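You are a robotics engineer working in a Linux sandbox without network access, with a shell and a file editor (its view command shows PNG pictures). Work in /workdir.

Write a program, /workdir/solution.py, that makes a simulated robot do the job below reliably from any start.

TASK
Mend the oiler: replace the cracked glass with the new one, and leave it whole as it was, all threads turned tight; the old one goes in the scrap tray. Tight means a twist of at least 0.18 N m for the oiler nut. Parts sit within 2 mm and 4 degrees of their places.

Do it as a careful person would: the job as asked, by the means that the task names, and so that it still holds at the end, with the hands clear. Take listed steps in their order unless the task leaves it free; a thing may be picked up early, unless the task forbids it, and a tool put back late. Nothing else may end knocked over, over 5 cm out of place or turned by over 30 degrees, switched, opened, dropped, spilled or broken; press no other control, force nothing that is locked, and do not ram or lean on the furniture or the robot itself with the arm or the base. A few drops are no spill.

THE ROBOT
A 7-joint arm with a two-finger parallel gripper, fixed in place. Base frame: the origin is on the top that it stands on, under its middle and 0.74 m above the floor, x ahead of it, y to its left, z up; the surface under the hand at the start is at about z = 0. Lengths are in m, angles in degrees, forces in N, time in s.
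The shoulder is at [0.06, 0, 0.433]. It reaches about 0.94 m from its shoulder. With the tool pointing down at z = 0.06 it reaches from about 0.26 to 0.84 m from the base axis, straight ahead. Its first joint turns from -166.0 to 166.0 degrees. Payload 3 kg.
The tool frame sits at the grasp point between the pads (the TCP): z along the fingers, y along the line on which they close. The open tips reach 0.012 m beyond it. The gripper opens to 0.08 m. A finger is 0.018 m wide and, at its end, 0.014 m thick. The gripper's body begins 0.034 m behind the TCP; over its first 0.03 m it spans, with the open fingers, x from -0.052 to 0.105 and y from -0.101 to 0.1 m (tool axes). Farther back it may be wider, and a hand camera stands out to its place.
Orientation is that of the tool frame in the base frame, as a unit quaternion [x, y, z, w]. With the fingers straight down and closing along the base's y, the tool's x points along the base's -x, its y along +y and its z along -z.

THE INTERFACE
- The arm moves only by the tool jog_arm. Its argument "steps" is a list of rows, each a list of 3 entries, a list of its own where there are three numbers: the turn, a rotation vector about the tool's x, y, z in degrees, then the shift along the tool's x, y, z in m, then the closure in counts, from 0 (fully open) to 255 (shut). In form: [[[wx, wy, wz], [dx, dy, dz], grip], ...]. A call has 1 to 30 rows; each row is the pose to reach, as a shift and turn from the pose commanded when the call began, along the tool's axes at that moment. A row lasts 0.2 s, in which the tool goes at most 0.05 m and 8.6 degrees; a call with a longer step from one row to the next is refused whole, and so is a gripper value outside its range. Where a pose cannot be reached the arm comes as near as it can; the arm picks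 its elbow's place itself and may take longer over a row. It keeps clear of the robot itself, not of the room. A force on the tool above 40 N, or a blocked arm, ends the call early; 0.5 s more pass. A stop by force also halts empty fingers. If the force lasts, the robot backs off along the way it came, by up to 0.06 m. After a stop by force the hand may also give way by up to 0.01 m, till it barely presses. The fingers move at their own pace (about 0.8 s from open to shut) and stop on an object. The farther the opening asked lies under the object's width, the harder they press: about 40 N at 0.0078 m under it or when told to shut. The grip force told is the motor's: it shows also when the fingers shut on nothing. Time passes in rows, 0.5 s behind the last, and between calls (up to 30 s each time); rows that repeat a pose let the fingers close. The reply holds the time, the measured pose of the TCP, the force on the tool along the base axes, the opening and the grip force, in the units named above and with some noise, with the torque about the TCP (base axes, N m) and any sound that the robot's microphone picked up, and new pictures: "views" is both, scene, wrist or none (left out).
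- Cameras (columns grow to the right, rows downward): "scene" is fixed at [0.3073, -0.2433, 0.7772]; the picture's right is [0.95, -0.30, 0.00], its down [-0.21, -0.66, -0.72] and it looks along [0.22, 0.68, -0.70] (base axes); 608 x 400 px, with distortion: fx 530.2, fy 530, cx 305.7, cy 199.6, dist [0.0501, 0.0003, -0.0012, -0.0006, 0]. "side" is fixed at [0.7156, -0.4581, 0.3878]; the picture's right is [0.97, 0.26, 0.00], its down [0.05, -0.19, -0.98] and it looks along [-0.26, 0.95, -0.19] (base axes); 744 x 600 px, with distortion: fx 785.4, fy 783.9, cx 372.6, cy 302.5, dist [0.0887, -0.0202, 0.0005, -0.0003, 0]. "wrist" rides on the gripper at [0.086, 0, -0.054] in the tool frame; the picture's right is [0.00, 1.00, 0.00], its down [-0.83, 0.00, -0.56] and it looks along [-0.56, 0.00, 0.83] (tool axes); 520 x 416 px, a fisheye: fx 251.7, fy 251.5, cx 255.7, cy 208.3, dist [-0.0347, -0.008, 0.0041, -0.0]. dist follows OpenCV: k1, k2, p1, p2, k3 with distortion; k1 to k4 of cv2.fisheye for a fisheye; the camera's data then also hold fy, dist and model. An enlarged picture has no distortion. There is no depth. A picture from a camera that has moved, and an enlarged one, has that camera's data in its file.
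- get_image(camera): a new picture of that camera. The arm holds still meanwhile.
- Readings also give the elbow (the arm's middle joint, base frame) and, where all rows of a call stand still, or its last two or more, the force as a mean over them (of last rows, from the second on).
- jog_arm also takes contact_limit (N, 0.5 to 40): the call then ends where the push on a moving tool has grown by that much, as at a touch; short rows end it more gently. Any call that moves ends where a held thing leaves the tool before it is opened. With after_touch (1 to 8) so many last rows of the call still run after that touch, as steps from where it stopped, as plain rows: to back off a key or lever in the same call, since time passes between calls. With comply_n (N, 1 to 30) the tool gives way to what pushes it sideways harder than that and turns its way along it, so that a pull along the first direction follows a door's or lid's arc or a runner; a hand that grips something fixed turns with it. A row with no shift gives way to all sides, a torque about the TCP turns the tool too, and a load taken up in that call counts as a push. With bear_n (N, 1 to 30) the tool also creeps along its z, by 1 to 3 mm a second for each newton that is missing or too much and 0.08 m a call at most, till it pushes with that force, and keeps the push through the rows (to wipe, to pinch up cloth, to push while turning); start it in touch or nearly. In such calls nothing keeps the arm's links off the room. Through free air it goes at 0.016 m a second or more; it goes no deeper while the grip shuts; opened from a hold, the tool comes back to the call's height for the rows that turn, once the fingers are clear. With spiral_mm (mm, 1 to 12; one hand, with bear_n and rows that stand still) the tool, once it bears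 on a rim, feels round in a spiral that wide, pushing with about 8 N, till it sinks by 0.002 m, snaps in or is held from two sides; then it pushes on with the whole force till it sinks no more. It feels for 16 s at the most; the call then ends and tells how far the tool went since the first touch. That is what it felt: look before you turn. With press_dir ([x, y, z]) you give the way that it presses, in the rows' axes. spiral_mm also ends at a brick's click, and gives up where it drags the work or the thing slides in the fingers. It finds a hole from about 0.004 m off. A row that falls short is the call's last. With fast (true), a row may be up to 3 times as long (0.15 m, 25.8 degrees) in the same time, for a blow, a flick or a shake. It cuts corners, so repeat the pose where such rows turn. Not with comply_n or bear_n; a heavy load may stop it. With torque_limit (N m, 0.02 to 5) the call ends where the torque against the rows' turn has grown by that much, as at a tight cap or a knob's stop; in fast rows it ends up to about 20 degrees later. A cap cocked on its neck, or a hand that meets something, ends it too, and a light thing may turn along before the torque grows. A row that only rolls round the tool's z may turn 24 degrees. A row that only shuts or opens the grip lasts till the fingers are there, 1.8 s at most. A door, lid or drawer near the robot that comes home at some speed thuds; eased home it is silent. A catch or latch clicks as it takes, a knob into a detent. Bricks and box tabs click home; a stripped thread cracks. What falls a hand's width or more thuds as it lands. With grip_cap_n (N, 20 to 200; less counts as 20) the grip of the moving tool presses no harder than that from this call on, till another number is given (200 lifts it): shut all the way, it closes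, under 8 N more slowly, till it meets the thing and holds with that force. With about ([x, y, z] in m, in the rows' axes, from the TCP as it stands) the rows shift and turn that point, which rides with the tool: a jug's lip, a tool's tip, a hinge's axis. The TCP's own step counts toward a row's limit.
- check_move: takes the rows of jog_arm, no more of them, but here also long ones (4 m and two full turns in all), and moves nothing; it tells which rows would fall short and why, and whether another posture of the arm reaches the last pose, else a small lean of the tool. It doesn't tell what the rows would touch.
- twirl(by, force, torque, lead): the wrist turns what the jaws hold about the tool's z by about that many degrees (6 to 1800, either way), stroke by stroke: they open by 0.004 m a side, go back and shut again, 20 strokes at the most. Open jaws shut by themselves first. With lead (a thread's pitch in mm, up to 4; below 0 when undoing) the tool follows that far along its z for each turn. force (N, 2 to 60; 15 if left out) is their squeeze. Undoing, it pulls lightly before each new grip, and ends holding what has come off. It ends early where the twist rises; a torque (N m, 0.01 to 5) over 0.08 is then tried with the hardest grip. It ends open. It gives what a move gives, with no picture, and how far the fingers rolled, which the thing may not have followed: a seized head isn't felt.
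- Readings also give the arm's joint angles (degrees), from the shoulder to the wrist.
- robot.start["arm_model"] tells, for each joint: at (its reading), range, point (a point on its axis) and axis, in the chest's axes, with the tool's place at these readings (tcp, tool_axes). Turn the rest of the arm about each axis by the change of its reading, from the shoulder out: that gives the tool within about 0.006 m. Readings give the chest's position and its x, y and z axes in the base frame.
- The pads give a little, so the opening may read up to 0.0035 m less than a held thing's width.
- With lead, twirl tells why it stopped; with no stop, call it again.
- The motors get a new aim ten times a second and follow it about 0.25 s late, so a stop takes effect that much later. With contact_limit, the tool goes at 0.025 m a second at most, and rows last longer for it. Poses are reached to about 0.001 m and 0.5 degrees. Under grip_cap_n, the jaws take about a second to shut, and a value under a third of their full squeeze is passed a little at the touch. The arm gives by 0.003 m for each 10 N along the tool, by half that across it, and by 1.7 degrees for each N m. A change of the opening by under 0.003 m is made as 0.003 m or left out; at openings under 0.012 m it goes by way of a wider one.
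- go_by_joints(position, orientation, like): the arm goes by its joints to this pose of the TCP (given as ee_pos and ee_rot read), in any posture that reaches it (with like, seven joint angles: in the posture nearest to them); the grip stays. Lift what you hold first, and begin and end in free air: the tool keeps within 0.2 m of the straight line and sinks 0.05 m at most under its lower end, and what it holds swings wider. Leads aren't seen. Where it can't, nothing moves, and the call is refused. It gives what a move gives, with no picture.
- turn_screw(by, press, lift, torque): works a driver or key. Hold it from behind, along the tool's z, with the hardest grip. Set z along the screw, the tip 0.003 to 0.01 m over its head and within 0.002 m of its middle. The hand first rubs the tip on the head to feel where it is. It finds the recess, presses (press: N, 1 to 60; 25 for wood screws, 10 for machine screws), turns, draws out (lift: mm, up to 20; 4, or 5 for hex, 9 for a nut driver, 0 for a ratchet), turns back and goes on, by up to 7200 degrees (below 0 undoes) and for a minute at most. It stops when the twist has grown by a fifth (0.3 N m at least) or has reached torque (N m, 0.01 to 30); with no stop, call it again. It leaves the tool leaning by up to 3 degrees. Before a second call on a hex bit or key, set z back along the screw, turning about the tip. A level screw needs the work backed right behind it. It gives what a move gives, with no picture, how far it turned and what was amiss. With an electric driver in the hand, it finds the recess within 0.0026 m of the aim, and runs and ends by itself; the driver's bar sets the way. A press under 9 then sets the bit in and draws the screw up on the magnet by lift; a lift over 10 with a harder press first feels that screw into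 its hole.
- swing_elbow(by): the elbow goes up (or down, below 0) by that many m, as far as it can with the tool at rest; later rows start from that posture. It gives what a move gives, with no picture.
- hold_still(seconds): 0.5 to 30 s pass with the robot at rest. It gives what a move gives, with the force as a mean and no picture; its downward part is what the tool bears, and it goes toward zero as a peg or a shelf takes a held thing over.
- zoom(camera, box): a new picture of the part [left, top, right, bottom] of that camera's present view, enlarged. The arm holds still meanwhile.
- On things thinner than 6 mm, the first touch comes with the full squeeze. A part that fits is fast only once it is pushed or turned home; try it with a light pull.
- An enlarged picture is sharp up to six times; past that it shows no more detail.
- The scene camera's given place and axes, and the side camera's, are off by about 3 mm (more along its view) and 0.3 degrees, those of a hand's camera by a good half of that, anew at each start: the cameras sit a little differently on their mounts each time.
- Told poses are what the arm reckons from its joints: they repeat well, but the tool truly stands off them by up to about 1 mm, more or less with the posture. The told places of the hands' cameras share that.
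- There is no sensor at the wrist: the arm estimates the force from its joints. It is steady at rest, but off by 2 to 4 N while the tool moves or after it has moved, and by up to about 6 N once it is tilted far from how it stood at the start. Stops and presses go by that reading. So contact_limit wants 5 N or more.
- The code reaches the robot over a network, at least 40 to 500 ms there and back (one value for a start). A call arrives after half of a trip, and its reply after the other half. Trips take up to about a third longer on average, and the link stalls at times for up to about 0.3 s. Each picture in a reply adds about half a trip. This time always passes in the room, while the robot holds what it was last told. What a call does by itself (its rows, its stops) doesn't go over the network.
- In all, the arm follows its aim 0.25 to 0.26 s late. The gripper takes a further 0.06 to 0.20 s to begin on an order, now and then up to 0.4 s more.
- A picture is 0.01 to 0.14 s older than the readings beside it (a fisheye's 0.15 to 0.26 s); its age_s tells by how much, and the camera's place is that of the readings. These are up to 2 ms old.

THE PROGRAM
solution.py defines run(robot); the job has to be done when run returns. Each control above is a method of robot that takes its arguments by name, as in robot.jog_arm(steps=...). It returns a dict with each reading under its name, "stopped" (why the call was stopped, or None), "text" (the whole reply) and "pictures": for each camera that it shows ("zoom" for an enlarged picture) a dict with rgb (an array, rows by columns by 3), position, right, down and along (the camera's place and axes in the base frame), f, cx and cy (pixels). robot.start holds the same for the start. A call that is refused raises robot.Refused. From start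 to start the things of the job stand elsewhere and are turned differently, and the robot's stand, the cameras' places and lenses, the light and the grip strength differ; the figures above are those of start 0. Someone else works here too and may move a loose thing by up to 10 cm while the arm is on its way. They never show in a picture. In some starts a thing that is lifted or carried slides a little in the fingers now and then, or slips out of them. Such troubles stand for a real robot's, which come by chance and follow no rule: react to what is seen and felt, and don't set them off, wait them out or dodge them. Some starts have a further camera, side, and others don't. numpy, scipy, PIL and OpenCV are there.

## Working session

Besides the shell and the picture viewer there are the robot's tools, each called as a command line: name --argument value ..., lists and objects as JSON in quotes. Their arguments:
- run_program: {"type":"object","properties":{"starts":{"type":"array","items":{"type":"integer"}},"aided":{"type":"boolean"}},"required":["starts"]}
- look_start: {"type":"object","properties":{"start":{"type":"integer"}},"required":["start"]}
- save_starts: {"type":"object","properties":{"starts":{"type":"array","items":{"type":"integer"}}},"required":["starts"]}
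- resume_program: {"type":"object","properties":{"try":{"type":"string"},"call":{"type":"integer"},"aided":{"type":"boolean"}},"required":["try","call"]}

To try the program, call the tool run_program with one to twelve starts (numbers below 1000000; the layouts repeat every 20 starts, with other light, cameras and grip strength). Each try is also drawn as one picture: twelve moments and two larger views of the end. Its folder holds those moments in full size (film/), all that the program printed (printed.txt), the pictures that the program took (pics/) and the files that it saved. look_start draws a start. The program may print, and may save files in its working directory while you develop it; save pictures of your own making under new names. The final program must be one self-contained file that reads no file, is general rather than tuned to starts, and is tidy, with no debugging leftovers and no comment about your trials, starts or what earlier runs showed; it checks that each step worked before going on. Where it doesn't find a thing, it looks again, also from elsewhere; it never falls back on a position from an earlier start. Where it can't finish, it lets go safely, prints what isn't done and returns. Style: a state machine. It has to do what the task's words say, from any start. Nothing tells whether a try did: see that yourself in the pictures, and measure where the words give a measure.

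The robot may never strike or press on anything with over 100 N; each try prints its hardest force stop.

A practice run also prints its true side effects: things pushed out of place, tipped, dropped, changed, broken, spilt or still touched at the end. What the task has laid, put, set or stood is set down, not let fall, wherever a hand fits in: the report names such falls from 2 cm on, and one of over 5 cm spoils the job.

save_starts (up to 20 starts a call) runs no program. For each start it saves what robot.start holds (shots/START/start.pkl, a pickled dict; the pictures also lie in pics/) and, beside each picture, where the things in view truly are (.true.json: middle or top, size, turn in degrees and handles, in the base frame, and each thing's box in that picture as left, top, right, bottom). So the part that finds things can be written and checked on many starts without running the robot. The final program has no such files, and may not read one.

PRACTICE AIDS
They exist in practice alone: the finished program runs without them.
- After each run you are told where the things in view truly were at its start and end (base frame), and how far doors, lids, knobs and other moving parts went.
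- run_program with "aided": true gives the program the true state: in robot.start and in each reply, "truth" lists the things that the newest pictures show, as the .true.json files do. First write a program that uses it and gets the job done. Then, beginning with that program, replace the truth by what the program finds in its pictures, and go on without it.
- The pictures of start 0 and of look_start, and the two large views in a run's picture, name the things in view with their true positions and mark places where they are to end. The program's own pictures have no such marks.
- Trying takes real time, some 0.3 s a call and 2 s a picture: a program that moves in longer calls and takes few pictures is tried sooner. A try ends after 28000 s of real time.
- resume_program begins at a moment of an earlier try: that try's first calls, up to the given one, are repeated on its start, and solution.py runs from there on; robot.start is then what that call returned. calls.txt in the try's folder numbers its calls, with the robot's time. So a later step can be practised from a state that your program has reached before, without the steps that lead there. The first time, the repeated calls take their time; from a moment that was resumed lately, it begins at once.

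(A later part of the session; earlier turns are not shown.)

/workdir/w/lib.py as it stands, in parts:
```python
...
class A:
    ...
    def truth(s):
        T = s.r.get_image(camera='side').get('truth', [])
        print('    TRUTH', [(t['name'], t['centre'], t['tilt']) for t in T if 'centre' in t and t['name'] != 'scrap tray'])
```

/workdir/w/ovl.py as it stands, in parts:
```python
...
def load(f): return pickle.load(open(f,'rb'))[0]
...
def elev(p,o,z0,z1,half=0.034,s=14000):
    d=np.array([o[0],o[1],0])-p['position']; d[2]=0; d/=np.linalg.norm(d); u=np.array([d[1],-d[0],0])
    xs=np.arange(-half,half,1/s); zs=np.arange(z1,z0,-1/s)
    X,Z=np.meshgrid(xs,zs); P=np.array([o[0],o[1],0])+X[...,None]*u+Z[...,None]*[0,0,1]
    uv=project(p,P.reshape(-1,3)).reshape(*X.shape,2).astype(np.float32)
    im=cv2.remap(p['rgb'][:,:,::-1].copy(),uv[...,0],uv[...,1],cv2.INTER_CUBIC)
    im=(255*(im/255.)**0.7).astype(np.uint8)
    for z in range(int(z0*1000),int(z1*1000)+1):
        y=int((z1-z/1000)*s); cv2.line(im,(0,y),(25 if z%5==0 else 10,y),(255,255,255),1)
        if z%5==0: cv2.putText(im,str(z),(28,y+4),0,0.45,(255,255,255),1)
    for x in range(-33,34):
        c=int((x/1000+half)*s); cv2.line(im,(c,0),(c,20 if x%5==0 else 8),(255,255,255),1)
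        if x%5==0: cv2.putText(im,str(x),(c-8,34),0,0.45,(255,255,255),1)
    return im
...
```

View /workdir/w/v.png

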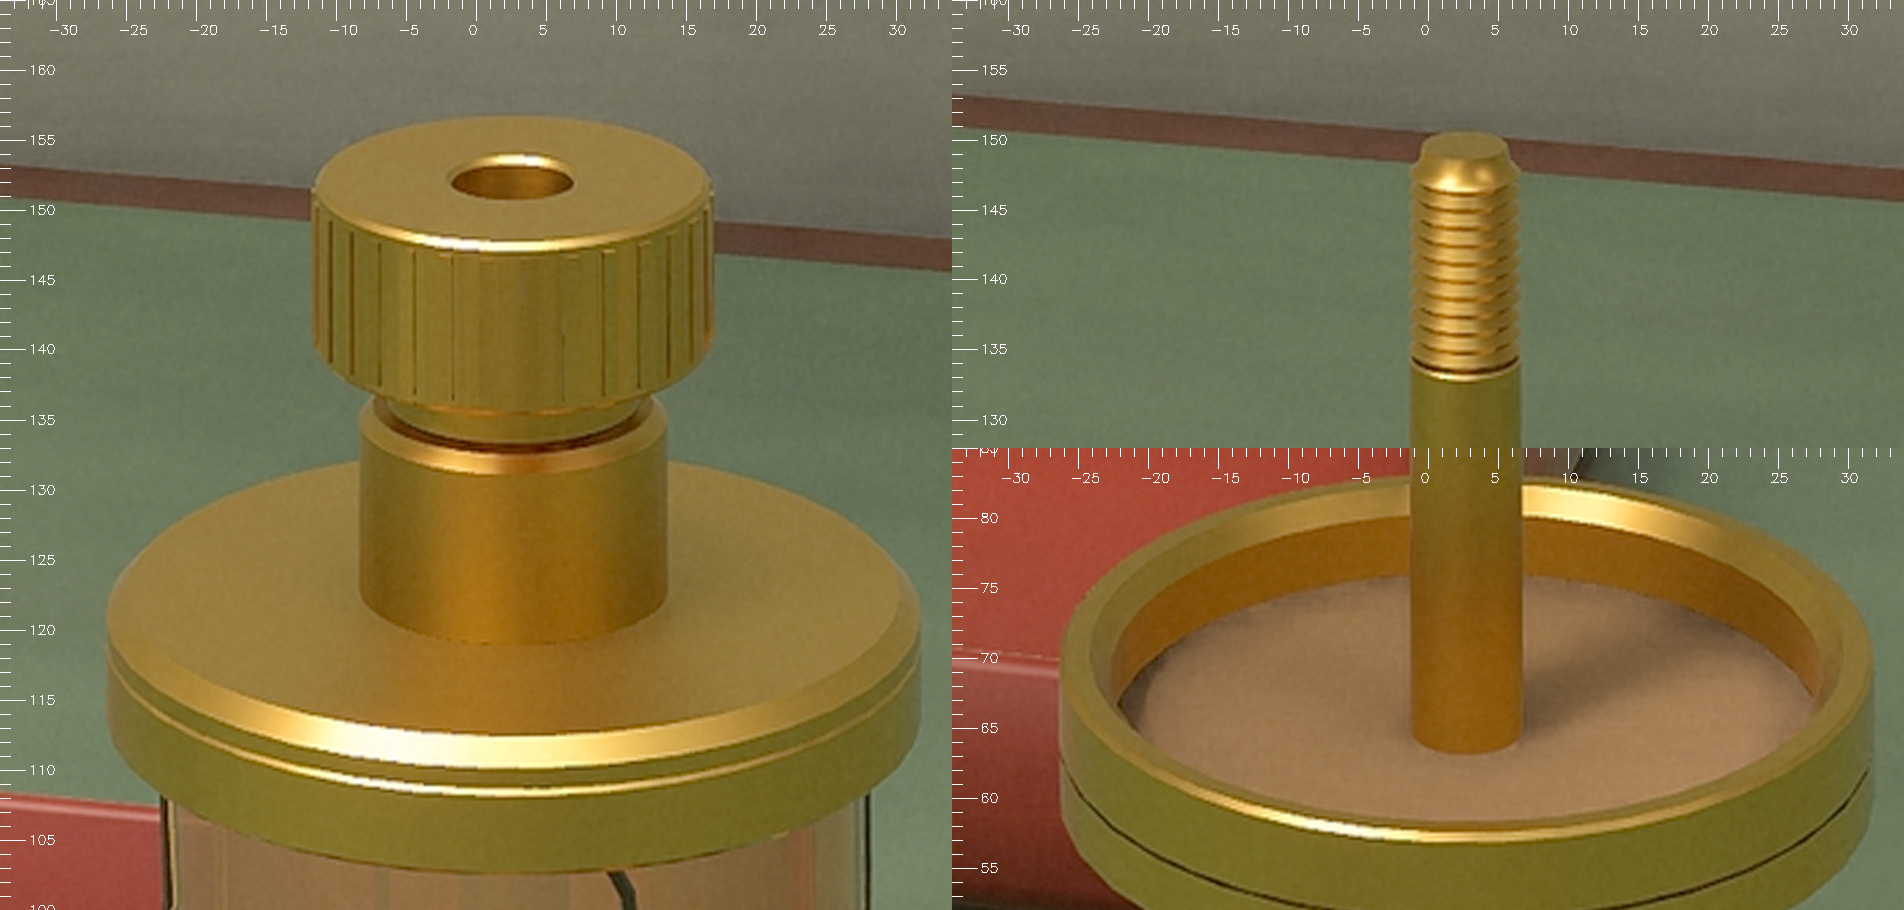

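```bash
mkdir -p /workdir/src; cd /workdir; cat > src/a_vision.py <<'E'
"""Mend a drip oiler: take off nut and cover, swap the cracked glass for the new one, close it up.

The parts are bodies of revolution. They are found by fitting their outlines to pictures of the
hand camera, and every grip, release and seat is checked before the next state begins.
Lengths are in m and angles in degrees; part drawings are in mm.
"""
from collections import namedtuple

import cv2
import numpy as np
from scipy import ndimage
from scipy.spatial.transform import Rotation

MM = 0.001
UP = np.array([0.0, 0.0, 1.0])

Pose = namedtuple("Pose", "pos axis")
Fit = namedtuple("Fit", "pose score evidence")


def unit(v):
    return v / np.linalg.norm(v, axis=-1, keepdims=True)


def heading(angle):
    return np.array([np.cos(np.radians(angle)), np.sin(np.radians(angle)), 0.0])


def bearing(v):
    return np.degrees(np.arctan2(v[1], v[0]))


def at(xy, z):
    return np.array([xy[0], xy[1], z])


def apart(a, b):
    """Distance as seen from above."""
    return np.linalg.norm(np.asarray(a)[..., :2] - np.asarray(b)[..., :2], axis=-1)


def lean(axis):
    """Angle between an axis and the vertical."""
    return np.degrees(np.arccos(np.clip(axis[2], -1, 1)))


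def square_grid(half, step):
    """Level offsets that fill a square, as rows by columns by 3."""
    ticks = step * np.arange(-round(half / step), round(half / step) + 1)
    x, y = np.meshgrid(ticks, ticks, indexing="ij")
    return np.stack([x, y, np.zeros_like(x)], -1)


# ---------------------------------------------------------------- shapes

class Shape:
    """A body of revolution, drawn as polygons of (radius, height) in mm; its pose is at its foot."""

    CELL = 0.1

    def __init__(self, *polygons, clear=False):
        self.polygons = [np.array(p, float) for p in polygons]
        self.clear = clear
        corners = np.vstack(self.polygons)
        self.rings = corners[corners[:, 0] > 0] * MM
        self.walls = [np.array([a[0], a[1], b[1]]) * MM for p in self.polygons
                      for a, b in zip(p, np.roll(p, -1, 0)) if a[0] == b[0] and b[1] - a[1] > 2]
        self.radius, self.height = corners.max(0) * MM
        section = np.zeros((int(corners[:, 1].max() / self.CELL) + 5,
                            int(corners[:, 0].max() / self.CELL) + 3), np.uint8)
        for p in self.polygons:
            cv2.fillPoly(section, [np.round(p / self.CELL + [0, 2]).astype(np.int32)], 1)
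        self.section = cv2.erode(section, np.ones((5, 5), np.uint8)).astype(bool)

    def raised(self, height):
        return [p + [0, height / MM] for p in self.polygons]

    def middle(self, pose):
        return pose.pos + pose.axis * self.height / 2

    def hides(self, pose, points):
        """Which points lie inside the opaque material."""
        if self.clear:
            return np.zeros(points.shape[:-1], bool)
        h = (points - pose.pos) @ pose.axis
        r = np.linalg.norm(points - pose.pos - h[..., None] * pose.axis, axis=-1)
        rows, cols = self.section.shape
        return self.section[np.clip(np.round(h / MM / self.CELL + 2), 0, rows - 1).astype(int),
                            np.clip(np.round(r / MM / self.CELL), 0, cols - 1).astype(int)]

    def outline(self, pose, view, step, hiders=()):
        """Points and tangents of the edges that the view can see."""
        to_eye = view.eye - pose.pos
        across = to_eye - (to_eye @ pose.axis) * pose.axis + 1e-7 * np.cross(pose.axis, [1, 2, 3])
        u = unit(across)
        v = np.cross(pose.axis, u)
        points, tangents = [], []
        for r, h in self.rings:
            t = np.linspace(0, 2 * np.pi, max(10, int(2 * np.pi * r / step)), endpoint=False)[:, None]
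            points.append(pose.pos + h * pose.axis + r * (np.cos(t) * u + np.sin(t) * v))
            tangents.append(np.cos(t) * v - np.sin(t) * u)
        for r, low, high in self.walls:
            c = r / np.linalg.norm(across)
            h = np.arange(low + step / 2, high, step)[:, None]
            for side in (1, -1) if c < 0.95 else ():
                points.append(pose.pos + h * pose.axis + r * (c * u + side * np.sqrt(1 - c * c) * v))
                tangents.append(np.tile(pose.axis, (len(h), 1)))
        points, tangents = np.vstack(points), np.vstack(tangents)
        reach = np.r_[0.5, 1.0, 1.7, np.arange(2.5, 90, 1.5)] * MM
        rays = points[:, None] + reach[:, None] * unit(view.eye - points)[:, None]
        hidden = self.hides(pose, rays) | view.hand_hides(rays)
        for shape, place in hiders:
            hidden |= shape.hides(place, rays)
        seen = ~hidden.any(1)
        return points[seen], tangents[seen]


NUT = Shape([(4.3, 0), (9.8, 0), (9.8, 4), (14, 4), (14, 15.6), (13.6, 16), (4.3, 16)])
COVER = Shape([(26, 0), (29, 0), (29, 7.8), (27.8, 9), (11, 9), (11, 21), (10, 22), (4.7, 22),
               (4.7, 6), (26, 6)])
GLASS = Shape([(22, 0), (25, 0), (25, 55), (22, 55)], clear=True)
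STEM = Shape([(0, 68), (4, 68), (4, 150.5), (2.9, 152), (0, 152)])
CUP = Shape([(0, 62), (29, 62), (29, 74), (27.1, 74), (25.6, 72.5), (25.6, 68), (0, 68)])

GLASS_SEAT, COVER_SEAT, NUT_SEAT = 0.068, 0.117, 0.139
HEAD = Shape(*COVER.raised(COVER_SEAT), *NUT.raised(NUT_SEAT))


# ---------------------------------------------------------------- pictures

class View:
    """A picture with its camera; `hand` is the tool's (position, rotation, opening) for the hand camera."""

    def __init__(self, picture, hand=None, mount=np.zeros(6)):
        self.picture, self.hand = picture, hand
        self.rgb = cv2.GaussianBlur(picture["rgb"].astype(np.float32), (0, 0), 0.9)
        self.tone = np.sqrt(self.rgb + 8)
        self.remount(mount)
        slopes = np.linalg.norm(self.tone[2:, ::3] - self.tone[:-2, ::3], axis=-1) / 2
        self.grain = max(0.015, np.percentile(slopes[self.rgb[1:-1, ::3].max(-1) > 30], 35))

    def remount(self, mount):
        """Applies the hand camera's offset (shift and turn, in tool axes) from its told place."""
        self.eye = np.array(self.picture["position"], float)
        self.axes = np.array([self.picture[k] for k in ("right", "down", "along")], float)
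        if self.hand:
            rotation = self.hand[1]
            self.eye += rotation.apply(mount[:3])
            self.axes = Rotation.from_rotvec(rotation.apply(mount[3:])).apply(self.axes)

    def project(self, points):
        return project(self.picture, (points - self.eye) @ self.axes.T)

    def shows(self, points):
        """Which points fall in the picture."""
        rows, cols = self.rgb.shape[:2]
        uv = self.project(points)
        ahead = unit(points - self.eye) @ self.axes[2] > 0.5
        return ahead & (uv > 1).all(-1) & (uv < [cols - 2, rows - 2]).all(-1)

    def hand_hides(self, points):
        """Which points lie inside the fingers or the palm."""
        if not self.hand:
            return np.zeros(points.shape[:-1], bool)
        position, rotation, opening = self.hand
        x, y, z = np.moveaxis((points - position) @ rotation.as_matrix(), -1, 0)
        out = np.abs(y) - opening / 2 - 0.75 * np.clip(-z - 0.009, 0, 0.018)
        finger = (np.abs(x) < 0.0105) & (out > 0) & (out < 0.016) & (z < 0.013) & (z > -0.04)
        palm = (np.abs(x) < 0.026) & (np.abs(y) < 0.1) & (z < -0.034) & (z > -0.1)
        return finger | palm

    def normals(self, points, tangents):
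        """Pixel places of edge points and the edges' unit normals there."""
        uv = self.project(points)
        along = unit(self.project(points + 1e-5 * tangents) - uv + 1e-12)
        return uv, along[:, ::-1] * [-1, 1]

    def edges_near(self, uv, normal, reach):
        """Offsets along the normals (px) and strengths (0 to 1) of the edges near the given places."""
        steps = np.arange(-reach - 2, reach + 3.0)
        line = uv[:, None] + steps[:, None] * normal[:, None]
        tone = np.mean([sample(self.tone, line + k * normal[:, None, ::-1] * [1, -1])
                        for k in (-4, -2, 0, 2, 4)], 0)
        slope = np.linalg.norm(tone[:, 2:] - tone[:, :-2], axis=-1) / 2
        before, here, after = slope[:, :-2], slope[:, 1:-1], slope[:, 2:]
        peak = (here >= before) & (here > after)
        shift = np.where(peak, (after - before) / (2 * np.maximum(2 * here - before - after, 1e-9)), 0)
        return steps[2:-2] + shift, peak * self.strength(here)

    def strength(self, slope):
        ratio = (slope / (1.6 * self.grain)) ** 4
        return ratio / (1 + ratio)

    def edge_maps(self, spread):
        """Edge strength for eight directions of the normal, spread over some pixels."""
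        gx, gy = (cv2.Sobel(self.tone, cv2.CV_32F, *d) / 8 for d in ((1, 0), (0, 1)))
        size = 2 * int(round(spread)) + 1
        disc = cv2.getStructuringElement(cv2.MORPH_ELLIPSE, (size, size))
        maps = []
        for angle in np.arange(8) * np.pi / 8:
            c, s = float(np.cos(angle)), float(np.sin(angle))
            line = np.zeros((7, 7), np.float32)
            cv2.line(line, (round(3 + 3 * s), round(3 - 3 * c)), (round(3 - 3 * s), round(3 + 3 * c)), 1)
            across, along = (np.linalg.norm(cv2.filter2D(g, -1, line / line.sum()), axis=-1)
                             for g in (gx * c + gy * s, gy * c - gx * s))
            strength = self.strength(np.maximum(across - along, 0)).astype(np.float32)
            maps.append(cv2.GaussianBlur(cv2.dilate(strength, disc), (0, 0), max(spread / 2, 0.5)))
        return np.array(maps)


def project(camera, q):
    """Pixel places of points given in the camera's axes."""
    x, y, z = np.moveaxis(q, -1, 0)
    k = camera.get("dist")
    if camera.get("model") == "fisheye":
        r = np.hypot(x, y) + 1e-12
        t = np.arctan2(r, z)
        scale = t * (1 + k[0] * t ** 2 + k[1] * t ** 4 + k[2] * t ** 6 + k[3] * t ** 8) / r
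        u, v = x * scale, y * scale
    else:
        u, v = x / np.maximum(z, 1e-3), y / np.maximum(z, 1e-3)
        if k is not None:
            r2 = np.minimum(u * u + v * v, 2)
            scale = 1 + k[0] * r2 + k[1] * r2 ** 2 + k[4] * r2 ** 3
            u, v = (u * scale + 2 * k[2] * u * v + k[3] * (r2 + 2 * u * u),
                    v * scale + 2 * k[3] * u * v + k[2] * (r2 + 2 * v * v))
    return np.stack([camera["f"] * u + camera["cx"], camera.get("fy", camera["f"]) * v + camera["cy"]], -1)


def sample(image, uv):
    """The image at a rows by columns by 2 array of pixel places."""
    return cv2.remap(image, uv.astype(np.float32), None, cv2.INTER_LINEAR, borderMode=cv2.BORDER_REPLICATE)


# ---------------------------------------------------------------- outline fitting

def edge_terms(shape, pose, view, reach, hiders):
    """For each visible edge point: how it moves in the picture (px per m), and the edges near it."""
    points, tangents = shape.outline(pose, view, 1.2 * MM, hiders)
    inside = view.shows(points)
    points, tangents = points[inside], tangents[inside]
    if len(points) < 20:
        return None
    uv, normal = view.normals(points, tangents)
    gain = np.stack([((view.project(points + 1e-5 * e) - uv) * normal).sum(1) for e in np.eye(3)], 1) / 1e-5
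    scale = np.median(np.linalg.norm(gain, axis=1))
    offsets, strengths = view.edges_near(uv, normal, int(np.ceil(reach * scale)) + 2)
    return points, gain, scale, offsets, strengths


def refine(shape, pose, views, slack, hiders=(), mount=None, blur=1.2 * MM):
    """Moves a pose until the shape's outline lies on the edges in the views.

    slack is how far the pose may be off: sideways, in height and in lean. A given mount of
    the hand camera is adjusted in place along with it.
    """
    free = 6 if mount is None else 12
    spread = np.r_[slack[0], slack[0], slack[1], [np.radians(slack[2])] * 3, [2 * MM] * 3, [0.003] * 3][:free]
    moved = np.zeros(free)
    for sigma in np.geomspace(blur, 0.12 * MM, 5):
        terms = [(view, edge_terms(shape, pose, view, 3 * sigma, hiders)) for view in views]
        terms = [(view, t) for view, t in terms if t]
        if not terms:
            return Fit(pose, 0.0, 0.0)
        pivot = shape.middle(pose)
        step = np.zeros(free)
        for _ in range(6):
            lhs, rhs = np.diag(spread ** -2), -moved / spread ** 2
            for view, (points, gain, scale, offsets, strengths) in terms:
                rows = [gain, np.cross(points - pivot, gain)]
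                if mount is not None:
                    tool = view.hand[1].as_matrix()
                    rows += [-gain @ tool, -np.cross(points - view.eye, gain) @ tool]
                rows = np.hstack(rows)
                width = max(sigma * scale, 0.7)
                near = strengths * np.exp(-0.5 * ((offsets - (rows @ step)[:, None]) / width) ** 2)
                total = near.sum(1) + 1e-9
                weight = total / (total + 0.15) / (4 * width) ** 2
                lhs += rows.T @ (rows * weight[:, None])
                rhs += rows.T @ (weight * (near * offsets).sum(1) / total)
            step = np.linalg.solve(lhs, rhs)
        moved += step
        axis = Rotation.from_rotvec(step[3:6]).apply(pose.axis)
        pose = Pose(pivot + step[:3] - axis * shape.height / 2, axis)
        if mount is not None:
            mount += step[6:]
            for view in views:
                view.remount(mount)
    return rate(shape, pose, views, hiders)


def rate(shape, pose, views, hiders=()):
    """How much of the outline lies on edges: as a share, and as a sum over what is there by chance."""
    hits = []
    for view in views:
        terms = edge_terms(shape, pose, view, 0.6 * MM, hiders)
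        if terms:
            _, _, scale, offsets, strengths = terms
            hits.append((strengths * np.exp(-0.5 * (offsets / max(0.2 * MM * scale, 0.8)) ** 2)).max(1))
    hits = np.concatenate(hits) if hits else np.zeros(1)
    return Fit(pose, hits.mean(), (hits - 0.3).sum())


def scan(shape, poses, view, shifts, step, keep, hiders=()):
    """The few best of the given poses, each tried at all of the shifts."""
    scale = view.picture["f"] / np.linalg.norm(shape.middle(poses[0]) - view.eye)
    maps = view.edge_maps(0.5 * step * scale)
    maps -= np.array([cv2.blur(m, (int(10 * MM * scale) + 3,) * 2) for m in maps]) / 2
    limit = np.array(maps.shape[:0:-1]) - 1
    found = []
    for pose in poses:
        points, tangents = shape.outline(pose, view, max(3 * MM, 3 / scale), hiders)
        if len(points) < 10:
            continue
        _, normal = view.normals(points, tangents)
        bins = np.round(np.arctan2(normal[:, 1], normal[:, 0]) * 8 / np.pi).astype(int) % 8
        uv = np.round(view.project(points + shifts[:, None])).astype(int)
        inside = ((uv >= 0) & (uv <= limit)).all(-1)
        uv = np.clip(uv, 0, limit)
        scores = (maps[bins, uv[..., 1], uv[..., 0]] * inside).mean(1)
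        for _ in range(keep):
            best = scores.argmax()
            found.append((scores[best], Pose(pose.pos + shifts[best], pose.axis)))
            scores[np.linalg.norm(shifts - shifts[best], axis=1) < 2.5 * step] = -1
    return [pose for _, pose in sorted(found, key=lambda f: -f[0])[:keep]]


def search(shape, poses, views, half, slack, hiders=(), keep=4):
    """The best fit within `half` of any of the poses, sideways."""
    step = max(1.5 * MM, half / 14)
    starts = scan(shape, poses, views[0], square_grid(half, step).reshape(-1, 3), step, keep, hiders)
    fits = [refine(shape, start, views, slack, hiders, blur=0.8 * step) for start in starts]
    return max(fits, key=lambda f: f.evidence, default=Fit(poses[0], 0.0, 0.0))
E
cat > w/t_cal.py <<'E'
import sys,pickle,time,glob
sys.path.insert(0,'src')
from a_vision import *
np.set_printoptions(precision=2,suppress=True,linewidth=150)
def view(f,mount=np.zeros(6)):
    p,l=pickle.load(open(f,'rb'))
    return View(p,(np.array(l['ee_pos']),Rotation.from_quat(l['ee_rot']),l['width']),mount)
def draw(v,shape,pose,hiders=(),k=1):
    im=cv2.resize(v.picture['rgb'][:,:,::-1].copy(),None,fx=k,fy=k,interpolation=cv2.INTER_CUBIC)
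    for u in v.project(shape.outline(pose,v,1.5*MM,hiders)[0]): cv2.circle(im,tuple(np.round((u+0.5)*k-0.5).astype(int).tolist()),0 if k==1 else 1,(255,0,255),-1)
    return im
def calib(d,names=('cal0','cal1','cal2','cal3','cal4')):
    T={t['name']:t for t in pickle.load(open(d+'/truth.pkl','rb'))}
    o=at(T['oiler nut']['centre'],0)
    V=[view(f'{d}/{n}.pkl') for n in names]
    single=[search(HEAD,[Pose(o+[0.003,-0.004,0],UP)],[v],0.012,(0.01,0.002,0.2)) for v in V]
    m=np.zeros(6)
    f=refine(HEAD,Pose(at(np.mean([s.pose.pos for s in single],0),0),UP),V,(0.01,1e-5,0.01),mount=m,blur=2*MM)
    return T,o,V,single,m,f
if __name__=='__main__':
  for s in [0,1,3,4,6,9,10,12,13,16,17,19]:
    t=time.time()
    T,o,V,single,m,f=calib(f'runs/015_start{s}')
    res=[refine(HEAD,f.pose,[v],(0.01,0.01,0.01),blur=0.5*MM) for v in V]
    print(s,'single',np.round([x.score for x in single],2),'joint %.2f'%f.score,'err',(f.pose.pos-o)*1e3,'mount',m[:3]*1e3,np.degrees(m[3:]),'res',np.abs([(r.pose.pos-f.pose.pos)*1e3 for r in res]).max(0),'%.1fs'%(time.time()-t))
    if s==3: cv2.imwrite('w/v.png',np.hstack([draw(V[i],HEAD,f.pose,k=2) for i in (0,1)]))
E
python3 w/t_cal.py
```

```text
0 single [0.78 0.76 0.75 0.79 0.75] joint 0.72 err [-0.22 -0.31 -0.  ] mount [-1.3  -1.04 -3.19] [-0.06  0.05 -0.03] res [0.22 0.09 0.18] 2.6s
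1 single [0.78 0.74 0.75 0.77 0.76] joint 0.75 err [-0.53 -0.02 -0.  ] mount [ 2.34 -1.74 -2.07] [ 0.09 -0.47  0.03] res [0.2  0.06 0.42] 2.6s
3 single [0.78 0.76 0.75 0.8  0.77] joint 0.75 err [-0.42  0.47  0.  ] mount [ 0.95 -1.93 -0.13] [-0.1  -0.13  0.07] res [0.17 0.13 0.38] 2.6s
4 single [0.8  0.75 0.74 0.8  0.78] joint 0.67 err [ 0.31 -0.28 -0.  ] mount [ 0.61 -0.34 -0.54] [ 0.09  0.03 -0.01] res [0.32 0.43 0.68] 2.5s
6 single [0.78 0.73 0.76 0.79 0.77] joint 0.67 err [ 0.29  0.45 -0.  ] mount [-0.06 -0.65 -2.19] [-0.02 -0.17 -0.01] res [0.11 1.3  0.32] 2.5s
9 single [0.78 0.76 0.76 0.79 0.81] joint 0.71 err [-0.15  0.25 -0.  ] mount [-0.59 -3.04 -2.1 ] [-0.12 -0.24  0.05] res [0.18 0.39 0.37] 2.6s
10 single [0.8  0.76 0.77 0.79 0.76] joint 0.70 err [-0.85  0.14  0.  ] mount [ 0.66 -1.74  1.27] [-0.11 -0.37  0.02] res [0.15 0.52 0.42] 2.6s
12 single [0.78 0.76 0.77 0.78 0.79] joint 0.76 err [ 0.14  0.17 -0.  ] mount [ 1.44 -2.2  -1.11] [-0.21 -0.3   0.05] res [0.15 0.11 0.35] 2.6s
13 single [0.77 0.73 0.75 0.78 0.78] joint 0.73 err [-0.61 -0.15 -0.  ] mount [ 5.12 -0.88 -4.59] [ 0.16 -0.27  0.01] res [0.29 0.15 0.64] 2.5s
16 single [0.8  0.74 0.75 0.79 0.77] joint 0.75 err [-0.16 -0.05  0.  ] mount [ 1.69 -0.02 -0.35] [ 0.09 -0.53  0.02] res [0.17 0.11 0.46] 2.8s
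17 single [0.79 0.74 0.73 0.78 0.76] joint 0.74 err [-0.11 -0.21 -0.  ] mount [ 1.44 -1.18 -3.09] [ 0.09 -0.15  0.04] res [0.19 0.08 0.38] 2.7s
19 single [0.78 0.73 0.74 0.77 0.75] joint 0.68 err [-0.46  0.34  0.  ] mount [ 1.73 -1.59  1.5 ] [-0.13 -0.28  0.06] res [0.34 0.18 0.46] 2.7s
```

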